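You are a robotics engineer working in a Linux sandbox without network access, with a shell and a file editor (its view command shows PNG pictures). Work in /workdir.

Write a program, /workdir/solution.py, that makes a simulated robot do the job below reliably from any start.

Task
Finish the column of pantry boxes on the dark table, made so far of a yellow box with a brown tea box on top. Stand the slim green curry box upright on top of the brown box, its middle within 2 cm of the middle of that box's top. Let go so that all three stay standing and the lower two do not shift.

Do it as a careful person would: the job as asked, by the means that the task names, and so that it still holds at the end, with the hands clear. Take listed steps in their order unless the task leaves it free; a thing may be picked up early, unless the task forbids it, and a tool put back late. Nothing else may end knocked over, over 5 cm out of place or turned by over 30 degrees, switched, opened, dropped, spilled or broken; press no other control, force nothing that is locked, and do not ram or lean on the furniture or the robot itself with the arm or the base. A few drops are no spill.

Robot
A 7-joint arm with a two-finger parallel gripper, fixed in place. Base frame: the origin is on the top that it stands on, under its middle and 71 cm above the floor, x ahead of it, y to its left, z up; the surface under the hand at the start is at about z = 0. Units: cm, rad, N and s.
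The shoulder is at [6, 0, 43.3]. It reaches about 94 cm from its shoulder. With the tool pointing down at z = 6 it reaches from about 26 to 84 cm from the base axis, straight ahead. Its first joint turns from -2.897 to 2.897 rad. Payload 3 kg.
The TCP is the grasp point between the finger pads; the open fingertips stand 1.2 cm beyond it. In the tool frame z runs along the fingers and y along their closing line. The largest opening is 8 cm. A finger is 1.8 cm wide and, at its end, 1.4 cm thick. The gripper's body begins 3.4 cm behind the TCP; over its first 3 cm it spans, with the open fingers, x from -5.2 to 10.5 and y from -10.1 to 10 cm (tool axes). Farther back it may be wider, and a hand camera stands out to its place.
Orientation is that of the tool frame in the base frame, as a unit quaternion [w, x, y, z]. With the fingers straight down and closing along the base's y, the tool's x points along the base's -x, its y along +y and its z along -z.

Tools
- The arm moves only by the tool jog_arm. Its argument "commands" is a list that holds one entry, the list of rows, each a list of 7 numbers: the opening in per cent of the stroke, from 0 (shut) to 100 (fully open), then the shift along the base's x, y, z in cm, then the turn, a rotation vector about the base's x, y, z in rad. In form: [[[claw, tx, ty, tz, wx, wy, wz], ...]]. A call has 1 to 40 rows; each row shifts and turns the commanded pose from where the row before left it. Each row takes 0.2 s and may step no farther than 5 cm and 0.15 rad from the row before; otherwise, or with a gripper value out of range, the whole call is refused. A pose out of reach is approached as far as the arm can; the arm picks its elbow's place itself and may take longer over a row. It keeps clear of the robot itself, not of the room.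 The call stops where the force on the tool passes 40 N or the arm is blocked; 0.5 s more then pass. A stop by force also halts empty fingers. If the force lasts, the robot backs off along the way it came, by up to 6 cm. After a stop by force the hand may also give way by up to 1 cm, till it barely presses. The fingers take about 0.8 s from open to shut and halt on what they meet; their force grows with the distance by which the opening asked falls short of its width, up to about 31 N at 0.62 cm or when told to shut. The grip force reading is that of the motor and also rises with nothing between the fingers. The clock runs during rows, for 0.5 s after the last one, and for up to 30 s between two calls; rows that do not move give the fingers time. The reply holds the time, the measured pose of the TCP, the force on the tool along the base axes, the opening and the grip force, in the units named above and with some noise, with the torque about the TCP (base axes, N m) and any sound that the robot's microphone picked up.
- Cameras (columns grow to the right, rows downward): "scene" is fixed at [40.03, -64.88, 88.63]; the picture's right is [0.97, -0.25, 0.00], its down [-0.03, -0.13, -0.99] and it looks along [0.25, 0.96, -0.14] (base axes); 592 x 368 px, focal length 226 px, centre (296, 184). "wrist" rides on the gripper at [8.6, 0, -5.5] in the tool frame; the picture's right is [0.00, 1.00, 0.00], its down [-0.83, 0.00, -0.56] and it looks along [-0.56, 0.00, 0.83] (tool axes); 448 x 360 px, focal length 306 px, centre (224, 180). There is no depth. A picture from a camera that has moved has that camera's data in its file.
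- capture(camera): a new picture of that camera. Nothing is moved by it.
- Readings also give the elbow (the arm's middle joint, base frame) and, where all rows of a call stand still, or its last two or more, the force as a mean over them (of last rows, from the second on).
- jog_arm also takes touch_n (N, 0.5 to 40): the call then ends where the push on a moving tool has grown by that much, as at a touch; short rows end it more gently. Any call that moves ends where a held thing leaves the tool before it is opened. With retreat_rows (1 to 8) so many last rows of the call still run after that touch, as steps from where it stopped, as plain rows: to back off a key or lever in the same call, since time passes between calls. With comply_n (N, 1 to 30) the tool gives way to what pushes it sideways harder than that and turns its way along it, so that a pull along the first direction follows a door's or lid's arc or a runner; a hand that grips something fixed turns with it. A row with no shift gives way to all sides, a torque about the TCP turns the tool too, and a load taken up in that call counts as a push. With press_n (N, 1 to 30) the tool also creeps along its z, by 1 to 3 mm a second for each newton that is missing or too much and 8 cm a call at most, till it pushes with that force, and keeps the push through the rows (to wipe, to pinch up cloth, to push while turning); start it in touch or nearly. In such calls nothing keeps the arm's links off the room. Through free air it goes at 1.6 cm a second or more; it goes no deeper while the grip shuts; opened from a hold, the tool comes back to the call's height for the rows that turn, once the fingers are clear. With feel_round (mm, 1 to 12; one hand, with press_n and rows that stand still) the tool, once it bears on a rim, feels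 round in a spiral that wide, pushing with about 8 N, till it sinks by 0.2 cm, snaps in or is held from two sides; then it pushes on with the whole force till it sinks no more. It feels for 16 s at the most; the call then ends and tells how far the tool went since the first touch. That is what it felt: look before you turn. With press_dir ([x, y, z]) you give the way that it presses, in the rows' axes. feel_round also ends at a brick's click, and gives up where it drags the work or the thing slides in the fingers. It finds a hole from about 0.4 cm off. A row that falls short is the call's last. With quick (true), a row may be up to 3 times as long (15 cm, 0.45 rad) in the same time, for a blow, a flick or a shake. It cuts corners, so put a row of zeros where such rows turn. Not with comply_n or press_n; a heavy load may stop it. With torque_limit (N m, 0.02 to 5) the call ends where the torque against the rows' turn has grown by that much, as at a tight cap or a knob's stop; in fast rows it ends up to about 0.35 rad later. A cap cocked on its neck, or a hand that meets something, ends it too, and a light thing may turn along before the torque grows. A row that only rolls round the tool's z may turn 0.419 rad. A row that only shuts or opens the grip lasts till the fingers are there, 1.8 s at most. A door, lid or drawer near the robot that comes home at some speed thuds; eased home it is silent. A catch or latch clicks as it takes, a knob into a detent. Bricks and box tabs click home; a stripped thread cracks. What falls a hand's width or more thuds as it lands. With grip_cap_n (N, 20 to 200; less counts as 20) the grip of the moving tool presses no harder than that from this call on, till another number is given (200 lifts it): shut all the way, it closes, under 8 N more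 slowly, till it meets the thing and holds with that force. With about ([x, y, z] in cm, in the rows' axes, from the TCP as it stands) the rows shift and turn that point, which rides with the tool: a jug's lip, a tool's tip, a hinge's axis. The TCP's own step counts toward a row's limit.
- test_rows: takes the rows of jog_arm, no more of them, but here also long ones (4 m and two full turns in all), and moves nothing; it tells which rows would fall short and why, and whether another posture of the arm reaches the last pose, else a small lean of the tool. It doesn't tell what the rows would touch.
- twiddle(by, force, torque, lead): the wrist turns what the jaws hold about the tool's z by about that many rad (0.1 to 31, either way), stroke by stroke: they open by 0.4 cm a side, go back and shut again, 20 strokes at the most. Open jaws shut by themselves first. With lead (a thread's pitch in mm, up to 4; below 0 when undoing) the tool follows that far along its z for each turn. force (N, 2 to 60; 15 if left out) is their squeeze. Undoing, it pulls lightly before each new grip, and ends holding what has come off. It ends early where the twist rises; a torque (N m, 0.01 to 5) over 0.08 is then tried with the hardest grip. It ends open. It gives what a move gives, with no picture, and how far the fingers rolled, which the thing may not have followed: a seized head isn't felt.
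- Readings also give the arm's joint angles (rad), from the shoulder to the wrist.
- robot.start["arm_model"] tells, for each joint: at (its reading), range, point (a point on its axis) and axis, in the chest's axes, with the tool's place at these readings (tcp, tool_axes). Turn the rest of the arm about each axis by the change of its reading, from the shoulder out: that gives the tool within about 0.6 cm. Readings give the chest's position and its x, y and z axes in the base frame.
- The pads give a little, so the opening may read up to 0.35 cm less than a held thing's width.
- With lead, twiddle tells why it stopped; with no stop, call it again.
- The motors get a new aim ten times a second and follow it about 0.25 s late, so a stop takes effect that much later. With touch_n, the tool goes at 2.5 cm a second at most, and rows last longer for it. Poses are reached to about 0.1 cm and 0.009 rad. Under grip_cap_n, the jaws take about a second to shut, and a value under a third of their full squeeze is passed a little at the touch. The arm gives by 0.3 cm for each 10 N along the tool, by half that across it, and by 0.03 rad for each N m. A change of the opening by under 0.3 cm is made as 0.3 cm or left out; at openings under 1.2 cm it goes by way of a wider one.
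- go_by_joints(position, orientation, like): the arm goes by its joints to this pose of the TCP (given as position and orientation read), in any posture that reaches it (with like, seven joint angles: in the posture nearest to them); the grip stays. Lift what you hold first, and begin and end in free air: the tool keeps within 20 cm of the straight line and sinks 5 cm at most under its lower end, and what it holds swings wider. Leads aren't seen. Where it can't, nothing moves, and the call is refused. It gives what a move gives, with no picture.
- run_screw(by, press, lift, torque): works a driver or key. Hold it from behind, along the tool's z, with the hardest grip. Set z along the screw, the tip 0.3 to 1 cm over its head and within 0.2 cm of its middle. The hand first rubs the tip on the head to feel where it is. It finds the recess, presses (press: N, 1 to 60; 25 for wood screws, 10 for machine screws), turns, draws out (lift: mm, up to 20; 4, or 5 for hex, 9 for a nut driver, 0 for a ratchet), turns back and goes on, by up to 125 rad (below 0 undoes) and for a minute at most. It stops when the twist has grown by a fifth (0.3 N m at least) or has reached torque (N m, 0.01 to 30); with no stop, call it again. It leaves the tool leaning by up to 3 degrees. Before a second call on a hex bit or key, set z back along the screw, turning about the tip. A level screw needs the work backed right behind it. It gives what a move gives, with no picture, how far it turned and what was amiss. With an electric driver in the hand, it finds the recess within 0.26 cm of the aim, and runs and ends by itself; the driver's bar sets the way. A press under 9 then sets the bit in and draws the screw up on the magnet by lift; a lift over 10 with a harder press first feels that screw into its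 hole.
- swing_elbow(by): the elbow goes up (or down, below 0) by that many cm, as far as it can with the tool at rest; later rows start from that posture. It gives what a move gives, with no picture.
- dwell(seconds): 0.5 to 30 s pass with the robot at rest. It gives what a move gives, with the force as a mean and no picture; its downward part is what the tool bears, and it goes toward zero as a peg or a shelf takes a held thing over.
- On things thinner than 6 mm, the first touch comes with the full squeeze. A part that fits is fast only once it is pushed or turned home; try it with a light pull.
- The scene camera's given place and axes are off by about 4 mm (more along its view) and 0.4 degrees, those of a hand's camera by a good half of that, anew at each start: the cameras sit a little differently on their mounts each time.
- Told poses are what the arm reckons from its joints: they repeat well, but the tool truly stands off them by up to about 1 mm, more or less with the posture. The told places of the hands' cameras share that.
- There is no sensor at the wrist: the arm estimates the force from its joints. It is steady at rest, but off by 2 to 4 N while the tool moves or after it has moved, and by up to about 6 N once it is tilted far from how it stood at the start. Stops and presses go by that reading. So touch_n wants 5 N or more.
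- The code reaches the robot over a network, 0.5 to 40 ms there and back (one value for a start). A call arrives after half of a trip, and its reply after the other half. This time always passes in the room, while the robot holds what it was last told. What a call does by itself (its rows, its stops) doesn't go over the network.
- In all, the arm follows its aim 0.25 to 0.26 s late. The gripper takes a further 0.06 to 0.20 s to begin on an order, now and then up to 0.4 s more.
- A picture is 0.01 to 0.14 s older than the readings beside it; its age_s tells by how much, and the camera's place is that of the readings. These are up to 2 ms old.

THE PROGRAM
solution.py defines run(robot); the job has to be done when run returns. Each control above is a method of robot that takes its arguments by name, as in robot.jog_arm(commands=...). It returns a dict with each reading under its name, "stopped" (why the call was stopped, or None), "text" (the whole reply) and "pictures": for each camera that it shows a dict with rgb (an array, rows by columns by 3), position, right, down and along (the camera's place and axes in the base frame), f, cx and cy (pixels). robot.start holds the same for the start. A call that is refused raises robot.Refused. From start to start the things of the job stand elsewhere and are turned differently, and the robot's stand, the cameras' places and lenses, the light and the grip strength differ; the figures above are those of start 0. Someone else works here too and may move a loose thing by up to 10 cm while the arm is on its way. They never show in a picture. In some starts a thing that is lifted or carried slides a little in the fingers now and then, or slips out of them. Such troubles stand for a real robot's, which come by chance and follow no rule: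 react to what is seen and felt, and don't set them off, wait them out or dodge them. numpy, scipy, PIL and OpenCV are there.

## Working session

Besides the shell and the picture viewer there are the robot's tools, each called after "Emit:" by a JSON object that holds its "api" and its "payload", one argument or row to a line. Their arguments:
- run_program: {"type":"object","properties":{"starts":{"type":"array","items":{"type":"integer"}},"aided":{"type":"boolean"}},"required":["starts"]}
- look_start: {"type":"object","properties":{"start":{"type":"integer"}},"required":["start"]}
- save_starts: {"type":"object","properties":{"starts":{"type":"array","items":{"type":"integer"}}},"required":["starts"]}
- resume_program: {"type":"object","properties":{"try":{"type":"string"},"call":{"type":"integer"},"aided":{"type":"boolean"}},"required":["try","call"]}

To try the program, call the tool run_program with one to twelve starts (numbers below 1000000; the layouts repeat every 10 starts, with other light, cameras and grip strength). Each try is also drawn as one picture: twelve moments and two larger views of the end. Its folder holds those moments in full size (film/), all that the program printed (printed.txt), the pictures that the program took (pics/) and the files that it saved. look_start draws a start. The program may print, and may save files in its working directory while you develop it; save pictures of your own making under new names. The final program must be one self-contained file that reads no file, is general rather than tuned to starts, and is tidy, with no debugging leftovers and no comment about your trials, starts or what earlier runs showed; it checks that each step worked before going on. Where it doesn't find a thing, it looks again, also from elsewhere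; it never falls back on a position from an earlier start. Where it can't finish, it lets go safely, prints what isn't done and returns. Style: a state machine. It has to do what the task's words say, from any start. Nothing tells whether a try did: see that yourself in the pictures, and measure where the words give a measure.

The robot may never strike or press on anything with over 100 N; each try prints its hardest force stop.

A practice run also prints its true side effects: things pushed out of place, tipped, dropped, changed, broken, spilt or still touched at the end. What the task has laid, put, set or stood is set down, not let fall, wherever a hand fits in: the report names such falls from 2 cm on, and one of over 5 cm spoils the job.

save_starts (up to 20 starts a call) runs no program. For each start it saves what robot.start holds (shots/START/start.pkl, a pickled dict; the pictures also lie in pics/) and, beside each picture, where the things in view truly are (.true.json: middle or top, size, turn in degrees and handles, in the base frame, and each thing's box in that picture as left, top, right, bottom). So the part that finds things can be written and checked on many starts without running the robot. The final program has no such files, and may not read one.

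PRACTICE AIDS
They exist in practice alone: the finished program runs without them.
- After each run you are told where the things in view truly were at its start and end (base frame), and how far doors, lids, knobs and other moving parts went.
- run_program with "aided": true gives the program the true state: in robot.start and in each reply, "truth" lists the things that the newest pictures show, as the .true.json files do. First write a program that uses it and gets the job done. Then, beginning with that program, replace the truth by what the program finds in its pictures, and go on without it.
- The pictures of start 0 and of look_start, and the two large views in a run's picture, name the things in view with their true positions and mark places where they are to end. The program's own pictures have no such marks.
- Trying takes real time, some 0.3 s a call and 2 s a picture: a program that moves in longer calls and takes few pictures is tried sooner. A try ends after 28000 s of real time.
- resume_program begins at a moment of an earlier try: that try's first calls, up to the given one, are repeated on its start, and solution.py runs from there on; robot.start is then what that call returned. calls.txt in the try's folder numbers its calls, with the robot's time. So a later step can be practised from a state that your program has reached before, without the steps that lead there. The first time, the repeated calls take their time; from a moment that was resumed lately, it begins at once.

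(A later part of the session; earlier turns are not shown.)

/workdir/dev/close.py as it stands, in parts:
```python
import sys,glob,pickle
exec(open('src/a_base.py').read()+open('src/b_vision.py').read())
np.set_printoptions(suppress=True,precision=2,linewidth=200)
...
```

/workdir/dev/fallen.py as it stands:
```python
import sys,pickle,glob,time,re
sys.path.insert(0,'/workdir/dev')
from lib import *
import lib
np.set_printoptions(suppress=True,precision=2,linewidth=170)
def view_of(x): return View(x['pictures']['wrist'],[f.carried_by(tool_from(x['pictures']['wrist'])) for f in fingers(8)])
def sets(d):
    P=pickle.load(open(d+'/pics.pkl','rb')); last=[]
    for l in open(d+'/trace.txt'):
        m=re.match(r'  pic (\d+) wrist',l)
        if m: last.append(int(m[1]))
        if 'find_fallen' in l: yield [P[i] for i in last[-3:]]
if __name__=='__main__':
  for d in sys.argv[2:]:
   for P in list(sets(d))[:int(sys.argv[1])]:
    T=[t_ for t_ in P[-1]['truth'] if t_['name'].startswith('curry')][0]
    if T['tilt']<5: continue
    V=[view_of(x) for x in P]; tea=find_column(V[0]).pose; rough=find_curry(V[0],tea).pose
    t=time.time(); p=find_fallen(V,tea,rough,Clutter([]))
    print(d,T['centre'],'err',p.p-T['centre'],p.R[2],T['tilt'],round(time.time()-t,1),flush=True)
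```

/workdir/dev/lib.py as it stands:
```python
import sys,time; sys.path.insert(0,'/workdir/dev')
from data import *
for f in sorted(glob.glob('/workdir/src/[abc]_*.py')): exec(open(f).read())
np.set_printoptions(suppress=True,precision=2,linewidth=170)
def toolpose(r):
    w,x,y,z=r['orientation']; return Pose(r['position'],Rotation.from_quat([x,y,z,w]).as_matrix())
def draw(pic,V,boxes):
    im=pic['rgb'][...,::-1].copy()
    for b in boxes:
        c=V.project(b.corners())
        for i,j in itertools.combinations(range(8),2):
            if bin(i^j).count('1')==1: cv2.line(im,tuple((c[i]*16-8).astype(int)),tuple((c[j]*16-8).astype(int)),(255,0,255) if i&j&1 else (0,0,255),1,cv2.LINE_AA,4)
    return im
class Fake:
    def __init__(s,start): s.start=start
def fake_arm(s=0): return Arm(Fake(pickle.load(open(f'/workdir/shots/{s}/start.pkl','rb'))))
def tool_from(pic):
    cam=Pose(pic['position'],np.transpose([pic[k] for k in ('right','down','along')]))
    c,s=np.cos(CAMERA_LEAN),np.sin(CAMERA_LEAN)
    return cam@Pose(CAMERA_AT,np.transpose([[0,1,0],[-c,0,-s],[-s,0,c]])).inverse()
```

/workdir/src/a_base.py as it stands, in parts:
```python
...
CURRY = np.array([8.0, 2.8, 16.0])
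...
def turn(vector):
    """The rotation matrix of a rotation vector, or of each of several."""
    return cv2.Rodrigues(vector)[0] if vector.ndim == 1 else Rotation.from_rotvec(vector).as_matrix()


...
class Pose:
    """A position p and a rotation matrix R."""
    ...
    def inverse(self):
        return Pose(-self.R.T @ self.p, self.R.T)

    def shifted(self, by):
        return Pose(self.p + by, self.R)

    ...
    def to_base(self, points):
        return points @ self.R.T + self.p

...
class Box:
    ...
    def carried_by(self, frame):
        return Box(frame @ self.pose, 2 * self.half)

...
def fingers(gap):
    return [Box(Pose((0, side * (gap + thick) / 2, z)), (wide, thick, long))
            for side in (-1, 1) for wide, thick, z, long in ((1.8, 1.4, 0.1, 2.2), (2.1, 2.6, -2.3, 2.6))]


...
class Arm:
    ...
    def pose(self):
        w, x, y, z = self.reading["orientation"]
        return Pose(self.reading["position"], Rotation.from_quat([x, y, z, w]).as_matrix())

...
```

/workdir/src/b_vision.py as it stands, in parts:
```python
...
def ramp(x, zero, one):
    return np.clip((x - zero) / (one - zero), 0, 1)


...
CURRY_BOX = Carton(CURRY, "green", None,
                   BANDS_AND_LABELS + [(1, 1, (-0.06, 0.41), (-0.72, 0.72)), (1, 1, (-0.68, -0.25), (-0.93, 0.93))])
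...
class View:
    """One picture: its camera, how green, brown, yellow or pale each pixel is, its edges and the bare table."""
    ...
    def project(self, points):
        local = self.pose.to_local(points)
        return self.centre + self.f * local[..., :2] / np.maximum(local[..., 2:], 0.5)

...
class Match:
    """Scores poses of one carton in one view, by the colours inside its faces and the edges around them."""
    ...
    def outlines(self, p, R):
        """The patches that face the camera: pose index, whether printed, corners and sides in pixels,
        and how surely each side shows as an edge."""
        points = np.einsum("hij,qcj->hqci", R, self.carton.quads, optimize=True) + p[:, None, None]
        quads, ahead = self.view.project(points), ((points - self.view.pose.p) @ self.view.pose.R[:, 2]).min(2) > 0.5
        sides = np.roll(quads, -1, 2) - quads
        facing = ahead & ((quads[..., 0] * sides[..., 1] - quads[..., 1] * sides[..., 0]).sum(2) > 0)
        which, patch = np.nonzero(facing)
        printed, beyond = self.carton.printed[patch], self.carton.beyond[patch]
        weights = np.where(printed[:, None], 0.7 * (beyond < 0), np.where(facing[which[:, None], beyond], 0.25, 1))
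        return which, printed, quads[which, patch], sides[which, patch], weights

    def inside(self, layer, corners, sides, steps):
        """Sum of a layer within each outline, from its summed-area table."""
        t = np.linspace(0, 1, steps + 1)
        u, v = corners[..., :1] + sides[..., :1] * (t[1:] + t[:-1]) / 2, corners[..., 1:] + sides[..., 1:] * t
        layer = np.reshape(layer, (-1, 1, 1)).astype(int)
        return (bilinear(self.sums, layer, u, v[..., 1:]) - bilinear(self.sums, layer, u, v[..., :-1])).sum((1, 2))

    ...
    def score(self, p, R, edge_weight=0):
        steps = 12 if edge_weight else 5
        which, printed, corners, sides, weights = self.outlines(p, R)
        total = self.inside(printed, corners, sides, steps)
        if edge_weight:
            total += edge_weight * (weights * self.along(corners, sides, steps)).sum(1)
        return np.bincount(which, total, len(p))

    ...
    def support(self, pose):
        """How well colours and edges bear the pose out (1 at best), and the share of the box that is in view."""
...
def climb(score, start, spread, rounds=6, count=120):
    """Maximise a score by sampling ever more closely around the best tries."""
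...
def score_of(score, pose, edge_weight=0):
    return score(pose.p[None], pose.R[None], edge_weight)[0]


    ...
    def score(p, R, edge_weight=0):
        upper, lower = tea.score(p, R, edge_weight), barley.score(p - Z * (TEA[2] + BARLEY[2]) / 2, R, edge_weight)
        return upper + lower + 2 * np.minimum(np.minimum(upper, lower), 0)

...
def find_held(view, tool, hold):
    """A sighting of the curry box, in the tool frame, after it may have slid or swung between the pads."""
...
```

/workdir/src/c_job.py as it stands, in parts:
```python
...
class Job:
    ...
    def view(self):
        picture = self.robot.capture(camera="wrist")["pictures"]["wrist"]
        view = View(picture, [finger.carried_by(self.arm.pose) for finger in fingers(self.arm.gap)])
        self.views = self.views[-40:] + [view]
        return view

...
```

View /tmp/m.png

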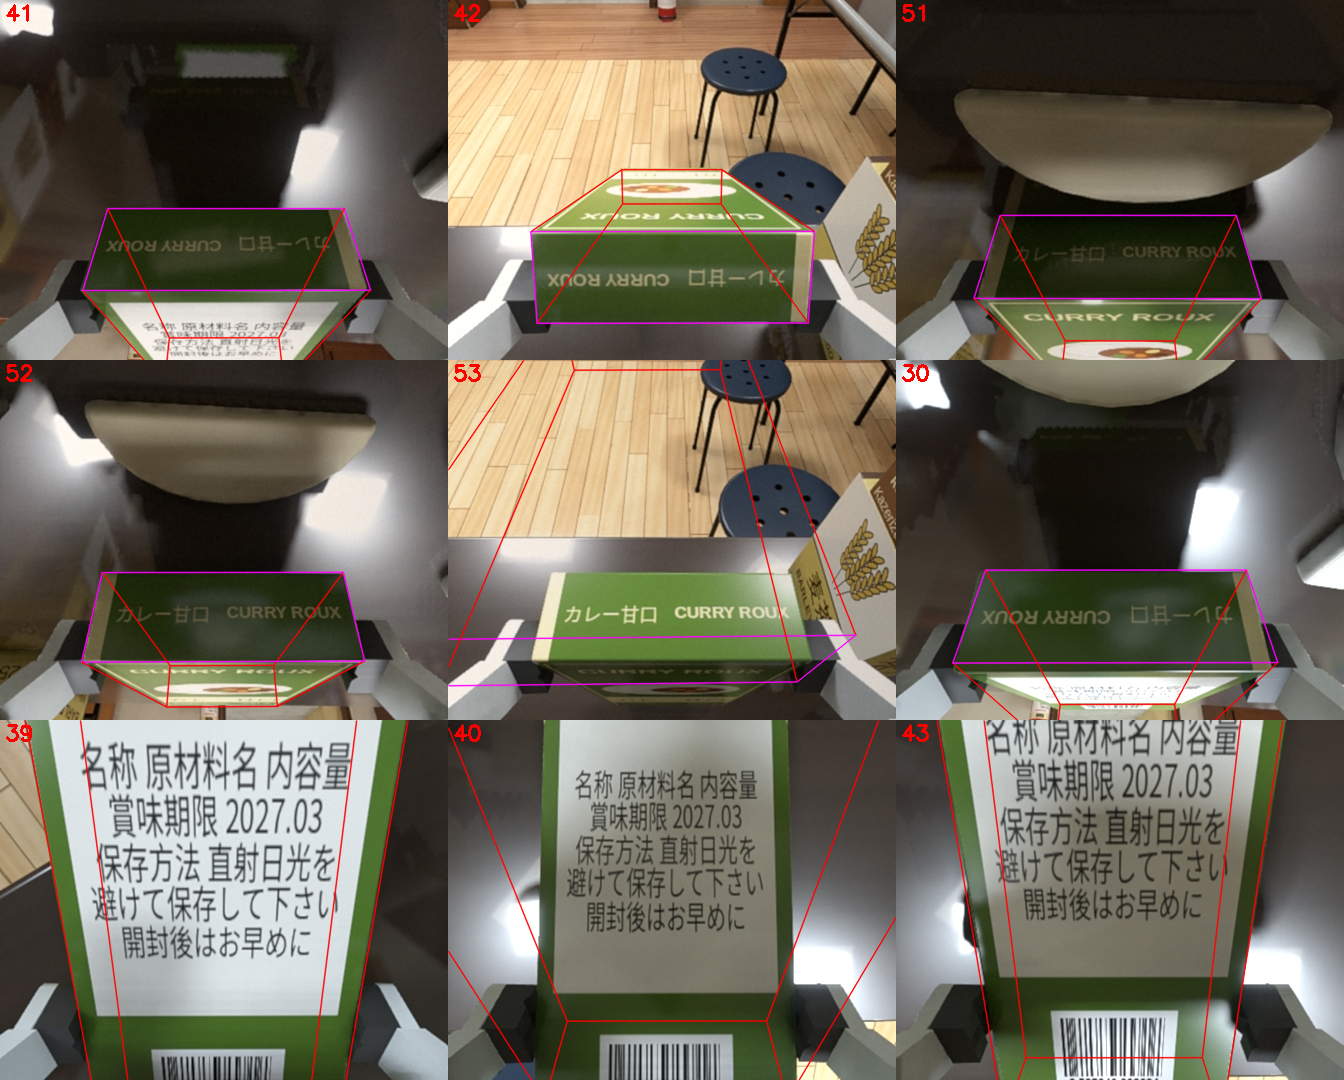

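```bash
cd /workdir && sed -n '/^approach t=156.7/,/^survey/p' runs/069_start124/trace.txt | cut -c1-200; sed -n '/^approach t=47.4/,/^survey/p' runs/069_start132/trace.txt | cut -c1-200; python - <<'EOF'
p='src/b_vision.py'; s=open(p).read()
i=s.index('        points = np.einsum("hij'); j=s.index('    def inside(')
s=s[:i]+'''        points = np.einsum("hij,qcj->hqci", R, self.carton.quads, optimize=True) + p[:, None, None]
        ahead = ((points - self.view.pose.p) @ self.view.pose.R[:, 2]).min((1, 2)) > 0.5
        quads = self.view.project(points)
        sides = np.roll(quads, -1, 2) - quads
        area = ahead[:, None] * (quads[..., 0] * sides[..., 1] - quads[..., 1] * sides[..., 0]).sum(2) / 2
        which, patch = np.nonzero(area > 0)
        printed, beyond = self.carton.printed[patch], self.carton.beyond[patch]
        # The sides of a patch that is seen nearly edge on fall together, and must not count twice.
        broad = ramp(area / (np.abs(sides).max((2, 3)) + 1e-6), 0, 5)
        weights = np.where(printed[:, None], 0.7 * (beyond < 0), 1 - 0.75 * broad[which[:, None], beyond])
        return which, printed, quads[which, patch], sides[which, patch], weights * broad[which, patch, None]

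'''+s[j:]
open(p,'w').write(s)
EOF
cat > dev/evheld.py <<'EOF'
import sys
args=sys.argv[1:]; sys.argv=['x']
exec(open('/workdir/dev/fallen.py').read().split("if __name__")[0])
E=[];O=[]
for d in args:
    P=pickle.load(open(d+'/pics.pkl','rb')); L=open(d+'/trace.txt').read().split('\n'); prev=None; gap=8
    for j,l in enumerate(L):
        if l.startswith('take'): prev=None
        m=re.match(r'(\w+) t=.*gap=([\d.]+)',l)
        if m and m[1] in('lift','twist_off'): gap=float(m[2])
        m=re.search(r'find_held \[(.*?)\] rot\[(.*?)\]',l)
        if not m: continue
        i=int([re.match(r'  pic (\d+)',x) for x in L[:j] if x.startswith('  pic')][-1][1]); x=P[i]
        T=[t for t in x.get('truth',[]) if t['name'].startswith('curry')]
        if not T: continue
        T=T[0]; tool=tool_from(x['pictures']['wrist']); old=Pose(np.array(m[1].split(),float),turn(np.radians(np.array(m[2].split(),float))))
        eo=np.linalg.norm((tool@old).p-T['centre'])
        if prev is not None:
            V=View(x['pictures']['wrist'],[f.carried_by(tool) for f in fingers(gap)])
            s=find_held(V,tool,prev); b=tool@s.pose; en=np.linalg.norm(b.p-T['centre']); E.append(en); O.append(eo)
            if max(en,eo)>0.7: print(d,i,f"old {eo:.1f} new {en:.1f} tilt {np.degrees(np.arccos(b.R[2,2])):.0f}/{T['tilt']} c{s.colours:.2f} e{s.edges:.2f} v{s.in_view:.2f}",flush=True)
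        if eo<0.7 or prev is None: prev=old
print(len(E),'median',np.median(O),np.median(E),'>0.7',np.mean(np.array(O)>0.7),np.mean(np.array(E)>0.7))
EOF
(python dev/evheld.py runs/069_start36 runs/069_start130 runs/069_start124 > /tmp/o1 2>&1 & python dev/evheld.py runs/069_start131 runs/067_start220 runs/069_start132 runs/069_start133 > /tmp/o2 2>&1; wait); cat /tmp/o1 /tmp/o2
```

```text
approach t=156.7 tcp=[37.88 53.38 48.96] gap=7.99 j=[ 1.09  0.2   0.03  1.67 -0.31  1.31 -1.42]
   PLAN (([-2.2,  0. ,  6.8]), ([ 0.87,  0.  , -0.5 ]), None, 'goal', ([22., 64.,  8.]), ([0., 0., 1.]), ([0.5 , 0.87, 0.  ]), np.float64(35.0), ([ 0.86,  0.64,  0.04,  1.32,  0.39,  1.51, -2.29]), ([
  pic 29 wrist ['[32.0, 57.1, 4.0] yaw-83.0 tilt90']
  pic 30 wrist ['[32.0, 57.1, 4.0] yaw-83.0 tilt90']
   follow_curry [32.11 57.82  4.  ] rot[ 7. 90. -7.] c0.78 e0.60 v1.00
survey t=175.0 tcp=[41.5  56.65 36.02] gap=5.51 j=[ 0.82  0.65  0.1   1.31  0.36  1.51 -2.27]
approach t=47.4 tcp=[17.32 63.77 49.01] gap=8.0 j=[ 1.43  0.29  0.05  1.54 -0.32  1.35 -1.42]
   PLAN (([2.2, 0. , 6.8]), ([-0.97, -0.  , -0.26]), None, 'goal', ([18., 62.,  8.]), ([0., 0., 1.]), ([ 0.5 , -0.87,  0.  ]), 16.0, ([ 1.69,  0.29, -0.02,  1.89, -0.31,  0.95,  1.6 ]), ([ 1.65,  0.36
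  pic 10 wrist ['[11.2, 64.8, 4.5] yaw-174.0 tilt86']
   follow_curry [12.06 65.15  4.  ] rot[ 12. -89.  12.] c0.89 e0.63 v0.84
  pic 11 wrist ['[11.2, 64.8, 4.5] yaw-174.0 tilt86']
   follow_curry [13.61 65.43  4.  ] rot[ 13. -89.  13.] c0.77 e0.47 v1.00
survey t=74.5 tcp=[ 4.19 62.93 36.01] gap=5.49 j=[ 1.68  0.29 -0.02  1.88 -0.31  0.94  1.57]
runs/069_start36 25 old 0.7 new 0.7 tilt 89/90 c0.85 e0.34 v0.69
runs/069_start36 53 old 11.5 new 11.7 tilt 86/0 c0.49 e0.14 v0.75
runs/069_start36 68 old 0.7 new 0.7 tilt 90/90 c0.80 e0.60 v0.99
runs/069_start130 30 old 1.2 new 1.2 tilt 90/81 c0.70 e0.34 v0.84
runs/069_start130 40 old 5.3 new 0.4 tilt 113/113 c0.84 e0.42 v0.69
runs/069_start130 41 old 4.5 new 0.3 tilt 93/93 c0.71 e0.38 v0.62
runs/069_start130 42 old 4.3 new 0.3 tilt 90/90 c0.66 e0.37 v0.59
runs/069_start130 44 old 4.2 new 0.3 tilt 91/90 c0.72 e0.39 v0.56
runs/069_start130 63 old 8.9 new 0.3 tilt 16/16 c0.70 e0.40 v0.52
runs/069_start130 64 old 18.8 new 11.3 tilt 14/83 c0.32 e0.15 v0.65
runs/069_start130 65 old 18.1 new 12.5 tilt 25/83 c0.35 e0.11 v0.48
runs/069_start130 66 old 19.1 new 12.1 tilt 4/83 c0.37 e0.13 v0.63
runs/069_start130 67 old 19.3 new 17.5 tilt 27/83 c0.29 e0.01 v0.07
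runs/069_start130 68 old 19.8 new 15.3 tilt 12/83 c0.34 e0.07 v0.37
runs/069_start124 14 old 1.4 new 0.6 tilt 90/90 c0.89 e0.47 v0.84
runs/069_start124 16 old 1.7 new 0.6 tilt 90/90 c0.89 e0.47 v0.84
68 median 0.6491648837570868 0.4554979017509133 >0.7 0.23529411764705882 0.10294117647058823
runs/069_start131 66 old 2.5 new 0.3 tilt 3/3 c0.65 e0.47 v0.77
/workdir/dev/evheld.py:21: RuntimeWarning: invalid value encountered in arccos
  if max(en,eo)>0.7: print(d,i,f"old {eo:.1f} new {en:.1f} tilt {np.degrees(np.arccos(b.R[2,2])):.0f}/{T['tilt']} c{s.colours:.2f} e{s.edges:.2f} v{s.in_view:.2f}",flush=True)
runs/069_start131 67 old 2.1 new 0.3 tilt nan/0 c0.81 e0.43 v0.75
runs/069_start131 70 old 1.5 new 0.3 tilt 0/0 c0.84 e0.43 v0.76
runs/069_start131 72 old 1.5 new 0.3 tilt 3/0 c0.87 e0.39 v0.68
runs/067_start220 76 old 0.4 new 1.4 tilt 91/79 c0.81 e0.37 v0.87
runs/067_start220 80 old 1.0 new 0.3 tilt nan/1 c0.72 e0.61 v0.96
runs/067_start220 84 old 17.7 new 15.4 tilt 101/1 c0.73 e0.01 v0.03
65 median 0.33697455115234765 0.27913204074891373 >0.7 0.09230769230769231 0.03076923076923077
```

```bash
cd /workdir && cat > /tmp/d6.py <<'EOF'
import sys; sys.argv=['x']
exec(open('/workdir/dev/fallen.py').read().split("if __name__")[0])
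ims=[]
for d,i,p,r in (('069_start36',53,(-5.87,-0.08,4.21),(-86,86,-56)),('067_start220',84,(-6.66,0.08,3.98),(89,89,54)),('067_start220',76,(-5.51,0.08,2.8),(80,80,62))):
    x=pickle.load(open(f'runs/{d}/pics.pkl','rb'))[i]; tool=tool_from(x['pictures']['wrist']); V=view_of(x)
    prev=Pose(p,turn(np.radians(r))); s=find_held(V,tool,prev); m=Match(V,CURRY_BOX)
    T=[t for t in x['truth'] if t['name'].startswith('curry')][0]
    print(d,i,tool.inverse().to_base(np.array(T['centre'])),s.pose.p)
    for sw in np.radians([-20,-10,-5,0,5,10,20]):
        h=Pose(R=turn(sw*Y))@prev
        def sc(x,e=0): return m.score(tool.to_base(x+h.p),np.tile(tool.R@h.R,(len(x),1,1)),e)
        y=climb(lambda x:sc(x,4),np.zeros(3),(0.5,0.2,0.5),8,200); q=tool@h.shifted(y)
        print('  ',round(np.degrees(sw)),y,score_of(m.score,q,0).round(),score_of(m.score,q,4).round(),np.round(m.support(q),2),np.linalg.norm(q.p-T['centre']).round(1))
    print('  found',score_of(m.score,tool@s.pose,0).round(),score_of(m.score,tool@s.pose,4).round())
    ims.append(np.vstack([draw(x['pictures']['wrist'],V,[Box(tool@s.pose,CURRY)]),np.uint8(np.dstack([V.pale,V.colour['green'],V.hand])*255)]))
cv2.imwrite('/tmp/m.png',np.hstack(ims))
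EOF
python /tmp/d6.py
```

```text
069_start36 53 [-5.48  0.03  3.89] [ 5.85 -1.54  5.74]
   -20 [-0.3  -0.54  1.56] 15319.0 16593.0 [0.53 0.21 0.8 ] 1.9
   -10 [-0.08 -0.25  0.32] 16317.0 17984.0 [0.53 0.3  0.88] 1.2
   -5 [-0.47 -0.38  0.66] 17197.0 19344.0 [0.61 0.41 0.97] 1.4
   0 [-0.03 -0.05  0.07] 19189.0 22744.0 [0.66 0.67 0.97] 0.6
   5 [ 0.42 -0.32 -0.54] 20035.0 22675.0 [0.7  0.52 0.91] 0.7
   10 [ 0.69 -0.53 -0.87] 20157.0 21981.0 [0.69 0.46 0.87] 1.4
   20 [ 0.53 -0.47 -0.59] 20002.0 21755.0 [0.68 0.45 0.88] 2.5
  found 28025.0 30074.0
067_start220 84 [-7.07 -0.09  3.7 ] [ 7.75 -0.46 -0.56]
   -20 [ 0.28 -0.2  -0.58] 22183.0 23788.0 [0.95 0.25 0.49] 2.8
   -10 [-0.35 -0.02 -0.18] 22167.0 23816.0 [0.95 0.3  0.73] 1.2
   -5 [-0.44 -0.03 -0.13] 22143.0 23784.0 [0.95 0.31 0.86] 0.6
   0 [-0.4  -0.02 -0.23] 22314.0 23711.0 [0.96 0.41 0.91] 0.2
   5 [-0.41 -0.03 -0.22] 22314.0 23674.0 [0.96 0.4  0.9 ] 0.7
   10 [-0.43 -0.05 -0.2 ] 22224.0 23593.0 [0.95 0.4  0.9 ] 1.4
   20 [ 0.67 -0.65 -1.79] 22300.0 23583.0 [0.89 0.2  0.52] 2.9
  found 54645.0 55559.0
067_start220 76 [-4.66 -0.01  3.97] [-4.88  0.02  4.14]
   -20 [ 1.32 -0.09 -1.22] 26712.0 29223.0 [0.76 0.27 0.49] 4.4
   -10 [ 0.7   0.   -0.62] 27381.0 29580.0 [0.79 0.3  0.68] 2.8
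   -5 [ 0.41 -0.07 -0.33] 27356.0 29686.0 [0.8  0.35 0.78] 2.1
   0 [ 0.23 -0.02 -0.11] 27474.0 29893.0 [0.81 0.37 0.87] 1.4
   5 [ 0.1  -0.04  0.08] 27090.0 30172.0 [0.8  0.5  0.96] 0.8
   10 [-0.   -0.06  0.26] 27302.0 31056.0 [0.86 0.62 0.97] 0.3
   20 [-0.03 -0.04  0.49] 25513.0 27864.0 [0.9  0.65 0.97] 1.1
  found 27574.0 31904.0
```

View /tmp/m.png

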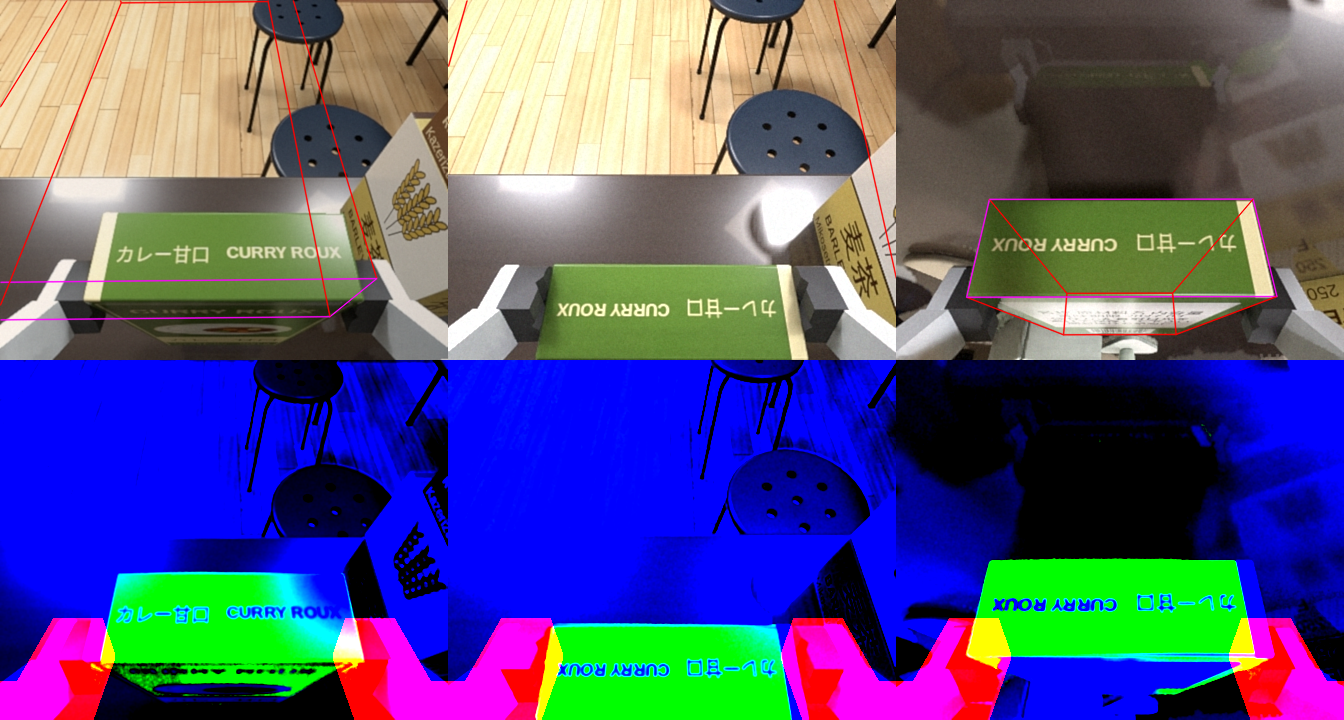

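```bash
cd /workdir && wc -l src/*.py && cat src/a_base.py
```

```text
  363 src/a_base.py
  319 src/b_vision.py
  700 src/c_job.py
 1382 total
"""Stand the green curry box upright on the brown tea box that tops the column.

The three boxes are found by fitting models of them to the camera pictures. A state machine
(class Job) picks the curry box up, sets it down by touch and checks the outcome of each step.
Lengths are in cm and angles in rad; poses are in the base frame unless said otherwise.
"""
import functools
import itertools
from collections import Counter, namedtuple

import cv2
import numpy as np
from scipy.spatial.transform import Rotation

X, Y, Z = np.eye(3)

# Width, thickness and height of the boxes, and the levels they stand on.
CURRY = np.array([8.0, 2.8, 16.0])
TEA = np.array([7.5, 6.0, 12.0])
BARLEY = np.array([11.0, 6.0, 15.0])
TABLE = 0.0
COLUMN_TOP = TABLE + BARLEY[2] + TEA[2]
DISHES = 6.0    # height allowed for small things on the table

DOWN = np.diag([-1.0, 1.0, -1.0])
STROKE = 8.0
CAMERA_AT = np.array([8.6, 0.0, -5.5])
CAMERA_LEAN = np.radians(34.0)
CAMERA_ALONG = np.array([-np.sin(CAMERA_LEAN), 0.0, np.cos(CAMERA_LEAN)])


class Trouble(Exception):
    """The job cannot be finished."""


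class Dropped(Exception):
    """The curry box is no longer between the fingers."""


# ---------------------------------------------------------------- geometry

def turn(vector):
    """The rotation matrix of a rotation vector, or of each of several."""
    return cv2.Rodrigues(vector)[0] if vector.ndim == 1 else Rotation.from_rotvec(vector).as_matrix()


def turn_between(a, b):
    return cv2.Rodrigues(b @ a.T)[0].ravel()


def unit(v):
    return v / max(np.linalg.norm(v), 1e-9)


def level(v):
    return v * (1, 1, 0)


class Pose:
    """A position p and a rotation matrix R."""

    def __init__(self, p=(0, 0, 0), R=np.eye(3)):
        self.p, self.R = np.array(p, float), np.array(R, float)

    def __matmul__(self, other):
        return Pose(self.p + self.R @ other.p, self.R @ other.R)

    def inverse(self):
        return Pose(-self.R.T @ self.p, self.R.T)

    def shifted(self, by):
        return Pose(self.p + by, self.R)

    def backed(self, by):
        return self.shifted(-by * self.R[:, 2])

    def raised_to(self, z):
        return self.shifted(max(0, z - self.p[2]) * Z)

    def turned(self, spin, about):
        return Pose(about + turn(spin) @ (self.p - about), turn(spin) @ self.R)

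    def toward(self, other, share):
        return Pose(self.p + share * (other.p - self.p), turn(share * turn_between(self.R, other.R)) @ self.R)

    def to_base(self, points):
        return points @ self.R.T + self.p

    def to_local(self, points):
        return (points - self.p) @ self.R


def sweep(*poses):
    """Poses at close intervals along the straight ways from each pose to the next."""
    steps = [poses[0]]
    for a, b in zip(poses, poses[1:]):
        n = int(1 + np.linalg.norm(b.p - a.p) / 2 + np.linalg.norm(turn_between(a.R, b.R)) / 0.15)
        steps += [a.toward(b, k / n) for k in range(1, n + 1)]
    return steps


class Box:
    def __init__(self, pose, size):
        self.pose, self.half = pose, np.array(size, float) / 2

    @staticmethod
    def spanning(low, high):
        return Box(Pose(np.add(low, high) / 2), np.subtract(high, low))

    def carried_by(self, frame):
        return Box(frame @ self.pose, 2 * self.half)

    def corners(self):
        return self.pose.to_base(np.array(list(itertools.product((-1, 1), repeat=3))) * self.half)

    def skin(self, step=1.0):
        axes = [np.linspace(-h, h, int(np.ceil(2 * h / step)) + 1) for h in self.half]
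        grid = np.stack(np.meshgrid(*axes), -1).reshape(-1, 3)
        return self.pose.to_base(grid[np.isclose(np.abs(grid), self.half).any(1)])

    def distance(self, points):
        out = np.abs(self.pose.R.T @ points.T - (self.pose.p @ self.pose.R)[:, None]) - self.half[:, None]
        return np.sqrt(np.square(np.maximum(out, 0)).sum(0)) + np.minimum(out.max(0), 0)


def clearance(points, poses, obstacles):
    """Least distance from the obstacles of points that ride with the tool through these poses."""
    return min((box.carried_by(pose.inverse()).distance(points).min() for pose in poses for box in obstacles), default=np.inf)


def apart(a, b):
    """How far the corners of the curry box lie apart in two poses."""
    return np.linalg.norm(Box(a, CURRY).corners() - Box(b, CURRY).corners(), axis=1).max()


def lowest(curry):
    return Box(curry, CURRY).corners()[:, 2].min()


def resting_axes(curry):
    """Axes on the curry box, z through its uppermost face and x along that face; and its size along them."""
    up = np.argmax(np.abs(curry.R[2]))
    across, along = sorted((k for k in range(3) if k != up), key=lambda k: CURRY[k])
    x, z = np.eye(3)[along], np.eye(3)[up] * np.sign(curry.R[2, up])
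    return Pose(R=np.c_[x, np.cross(z, x), z]), CURRY[[along, across, up]]


def at_rest(curry):
    """The nearest pose in which the curry box has a face on the table."""
    axes, size = resting_axes(curry)
    x = curry.R @ axes.R[:, 0]
    return Pose(level(curry.p) + Z * (TABLE + size[2] / 2), turn(Z * np.arctan2(x[1], x[0])) @ axes.R.T)


def layer(height):
    """Everything up to that height over the table."""
    return Box.spanning((-300, -300, -100), (300, 300, TABLE + height))


# ---------------------------------------------------------------- the arm

# Points on the outside of the gripper's body, its camera and the last link, in the tool frame.
HAND = np.vstack([Box.spanning(*span).skin(1.3) for span in (
    ((-2.0, -10.3, -6.0), (2.0, 10.3, -3.4)),
    ((-2.6, -10.4, -13.0), (2.6, 10.4, -6.0)),
    ((-3.2, -6.0, -13.0), (3.2, 6.0, -7.0)),
    ((-5.3, -2.0, -9.2), (-2.0, 2.0, -4.8)),
    ((2.0, -0.8, -10.5), (8.0, 0.8, -7.2)),
    ((7.6, -1.6, -9.2), (11.4, 1.6, -5.3)),
    ((-3.5, -9.2, -16.3), (3.5, 0.0, -11.5)))]
    + [[4.4 * np.cos(a), 4.4 * np.sin(a), z] for a in np.arange(0, 6.28, 0.3) for z in np.arange(-11.3, -28, -2)])

# Points on a finger pad, as seen along the closing line.
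PAD = Box.spanning((-0.9, 0, -1.0), (0.9, 0, 1.2)).skin(0.2)

# Balls round the elbow and forearm: how far back from the wrist, how far out along its hinge, and radius.
FOREARM = np.array([(38, 0, 9.0), (30, 0, 6.5), (23, 0, 6.2), (17, 4.5, 5.0), (12, 7, 4.5), (6, 8.5, 4.5),
                    (0, 8, 5.2), (0, 4, 5.2), (0, -0.5, 5.2)])

# The robot's own mast, and postures that lead the forearm out from behind it.
MAST = Box.spanning((-19.5, 14, 0), (-13, 21, 110))
ROUND_THE_MAST = np.array([[0.51, -1.38, 1.14, 2.33, 0.83, 1.47, 1.76],
                           [1.40, -0.86, 0.74, 1.86, 0.48, 2.02, 1.74],
                           [1.97, -1.10, 0.37, 1.57, 0.55, 1.91, 1.61],
                           [1.22, -0.56, -0.06, 0.85, 0.55, 1.68, 1.43],
                           [0.90, -0.10, 0.20, 1.80, 0.03, 1.45, 1.10]])


def fingers(gap):
    return [Box(Pose((0, side * (gap + thick) / 2, z)), (wide, thick, long))
            for side in (-1, 1) for wide, thick, z, long in ((1.8, 1.4, 0.1, 2.2), (2.1, 2.6, -2.3, 2.6))]


@functools.cache
def finger_points(gap):
    return np.vstack([part.skin() for part in fingers(gap)])


@functools.cache
def hand_points(gap):
    return np.vstack([HAND, finger_points(gap)])


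def pointing(heading, lean=0.0):
    """Fingers down, leant about their closing line with the camera going up, then turned about the vertical."""
    return turn(heading * Z) @ turn(lean * Y) @ DOWN


def lookout(target, distance, heading, slant):
    """The tool pose from which the wrist camera looks at the target, slanted that much from straight down."""
    R = pointing(heading, CAMERA_LEAN - slant)
    return Pose(target - R @ (CAMERA_AT + distance * CAMERA_ALONG), R)


class Arm:
    def __init__(self, robot):
        self.robot, self.reading = robot, robot.start
        self.claw, self.aim = 100.0, self.pose
        self.margin = 1.5   # room that plans leave round the forearm
        self.failed = []    # tool poses of grasps that did not come off
        model, chest = robot.start["arm_model"], np.array(robot.start["chest position"])
        self.zero, self.limits = np.array(model["at"]), np.array(model["range"])
        self.points = np.array(model["point"]) + chest
        self.axes = np.array([unit(np.array(axis)) for axis in model["axis"]])
        self.twists = np.zeros((7, 4, 4))
        self.twists[:, :3, :3] = np.cross(np.eye(3), self.axes[:, None])
        self.twists[:, :3, 3] = np.cross(self.points, self.axes)
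        self.tool = Pose(model["tcp"] + chest, Rotation.from_matrix(np.transpose(model["tool_axes"])).as_matrix())

    @property
    def pose(self):
        w, x, y, z = self.reading["orientation"]
        return Pose(self.reading["position"], Rotation.from_quat([x, y, z, w]).as_matrix())

    @property
    def joints(self):
        return np.array(self.reading["joint angles"])

    @property
    def gap(self):
        return self.reading["finger_gap"]

    def distrust(self, tool):
        """A cost for each grasp like this one that has failed."""
        return 2.0 * sum(np.linalg.norm(tool.p - other.p) < 1.5 and np.linalg.norm(turn_between(tool.R, other.R)) < 0.2
                         for other in self.failed)

    def forward(self, joints):
        """The tool pose, and a point and an axis for each joint."""
        angles = (joints - self.zero)[:, None, None]
        moves = np.eye(4) + np.sin(angles) * self.twists + (1 - np.cos(angles)) * self.twists @ self.twists
        moves = np.array(list(itertools.accumulate(moves, np.matmul)))
        p, R = moves[:, :3, 3], moves[:, :3, :3]
        return Pose(p[-1], R[-1]) @ self.tool, p + (R @ self.points[..., None])[..., 0], (R @ self.axes[..., None])[..., 0]

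    def posture(self, pose, seed, spare=0.15):
        """Joint angles near the seed that reach the pose with that much of their ranges to spare, or None."""
        low, high = self.limits[:, 0] + spare, self.limits[:, 1] - spare
        low[3] = 0.45 + spare
        joints, misses = np.clip(seed, low, high), [np.inf] * 5
        while len(misses) < 55:
            tool, points, axes = self.forward(joints)
            error = np.concatenate([(pose.p - tool.p) / 30, turn_between(tool.R, pose.R)])
            misses.append(np.linalg.norm(error))
            if misses[-1] < 3e-3:
                return joints
            if misses[-1] > 0.9 * misses[-6]:
                break
            J = np.vstack([np.cross(axes, tool.p - points).T / 30, axes.T])
            room = np.clip(np.minimum(joints - low, high - joints) / 0.5, 0.05, 1) * (1, 1, 0.3, 1, 1, 1, 1)
            step = room * (J.T @ np.linalg.solve((J * room) @ J.T + 1e-3 * np.eye(6), error))
            joints = np.clip(joints + step * min(1, 0.3 / np.abs(step).max()), low, high)
        return None

    def postures(self, poses, obstacles):
        """Chains of elbow-up postures through the poses, with the forearm clear of the obstacles."""
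        if any(np.linalg.norm(pose.backed(21).p - self.points[0]) > 79 for pose in poses):
            return
        azimuth = np.arctan2(poses[0].p[1], poses[0].p[0])
        roll = azimuth - np.arctan2(poses[0].R[1, 1], poses[0].R[0, 1]) + np.pi / 2
        rolls = sorted(roll + 2 * np.pi * np.arange(-1, 2), key=lambda a: abs(a - self.limits[6].mean()))[:2]
        for swivel, wrist in itertools.product((0.0, -0.9, 0.9), rolls):
            chain = [np.array([azimuth - 0.8 * swivel, 0.4, swivel, 1.7, 0.0, 1.2, wrist])]
            for pose in poses:
                joints = self.posture(pose, chain[-1])
                if joints is None or self.forearm_room(joints, obstacles) < self.margin:
                    break
                # Where the wrist is nearly straight, a small move of the tool spins the forearm round.
                if abs(joints[5]) < 0.3 or len(chain) > 1 and (joints[5] * chain[-1][5] < 0 or abs(joints[4] - chain[-1][4]) > 1):
                    break
                chain.append(joints)
            else:
                yield chain[1:]

    def keeps_clear(self, poses, obstacles):
        """Whether the forearm can be expected to stay off the obstacles from the present posture on."""
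        joints = self.joints
        for pose in sweep(self.pose, *poses):
            joints = self.posture(pose, joints, 0.03)
            if joints is None or self.forearm_room(joints, obstacles) < 0.6:
                self.margin += 1.0
                return False
        return True

    def forearm_room(self, joints, obstacles):
        tool, points, axes = self.forward(joints)
        balls = np.vstack([points[5] - FOREARM[:, :1] * axes[4] + FOREARM[:, 1:2] * axes[5],
                           (points[5] + tool.backed(21).p) / 2])
        radii = np.r_[FOREARM[:, 2], 5.2]
        return min((box.distance(balls) - radii).min() for box in [MAST, layer(DISHES), *obstacles])

    def swing_is_clear(self, start, end, load, obstacles):
        """Whether the forearm and the points on the tool stay off the obstacles from one posture to another."""
        way = np.linspace(start, end, int(3 + (np.abs(end - start) * (35, 35, 25, 25, 12, 12, 5)).max()))
        return all(clearance(load, [self.forward(joints)[0]], obstacles) > 2.0
                   and self.forearm_room(joints, obstacles) > 1.0 for joints in way)

    def rows(self, here, poses, step):
        rows = []
        for pose in poses:
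            shift, spin = pose.p - here.p, turn_between(here.R, pose.R)
            n = int(np.ceil(max(0.5, np.linalg.norm(shift) / step, np.linalg.norm(spin) / min(0.14, step / 25))))
            rows += [[self.claw, *(shift / n).tolist(), *(spin / n).tolist()]] * n
            here = pose
        return rows

    def jog(self, rows, **options):
        """True if all rows ran."""
        for first in range(0, len(rows), 40):
            self.reading = self.robot.jog_arm(commands=[rows[first:first + 40]], **options)
            if self.reading["stopped"] or "out of reach" in self.reading["text"]:
                return False
        return True

    def move(self, *poses, step=3.0, pressing=False, **options):
        """Go straight through the poses, step cm to a row, and come to rest. True if nothing stopped it.

        A tool that is pressing on something falls short of its aim, so its way is reckoned from that aim.
        """
        arrived = self.jog(self.rows(self.aim if pressing else self.pose, poses + poses[-1:], step), **options)
        self.aim = poses[-1] if arrived else self.pose
        return arrived

    def grip(self, gap):
        self.claw = float(np.clip(100 * gap / STROKE, 0, 100))
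        self.jog([[self.claw, 0, 0, 0, 0, 0, 0]] * 2)

    def swing_to(self, joints):
        """Go by the joints, in stages short enough for the way to be known."""
        start = self.joints
        n = int(np.ceil((np.abs(joints - start) / (0.5, 0.5, 0.5, 0.5, 0.5, 0.5, 1.2)).max()))
        for k in range(1, n + 1):
            like = start + (joints - start) * k / n
            tool = self.forward(like)[0]
            x, y, z, w = Rotation.from_matrix(tool.R).as_quat().tolist()
            try:
                self.reading = self.robot.go_by_joints(position=tool.p.tolist(), orientation=[w, x, y, z],
                                                       like=like.tolist())
            except self.robot.Refused:
                return False
            if self.reading["stopped"]:
                return False
        return True
```

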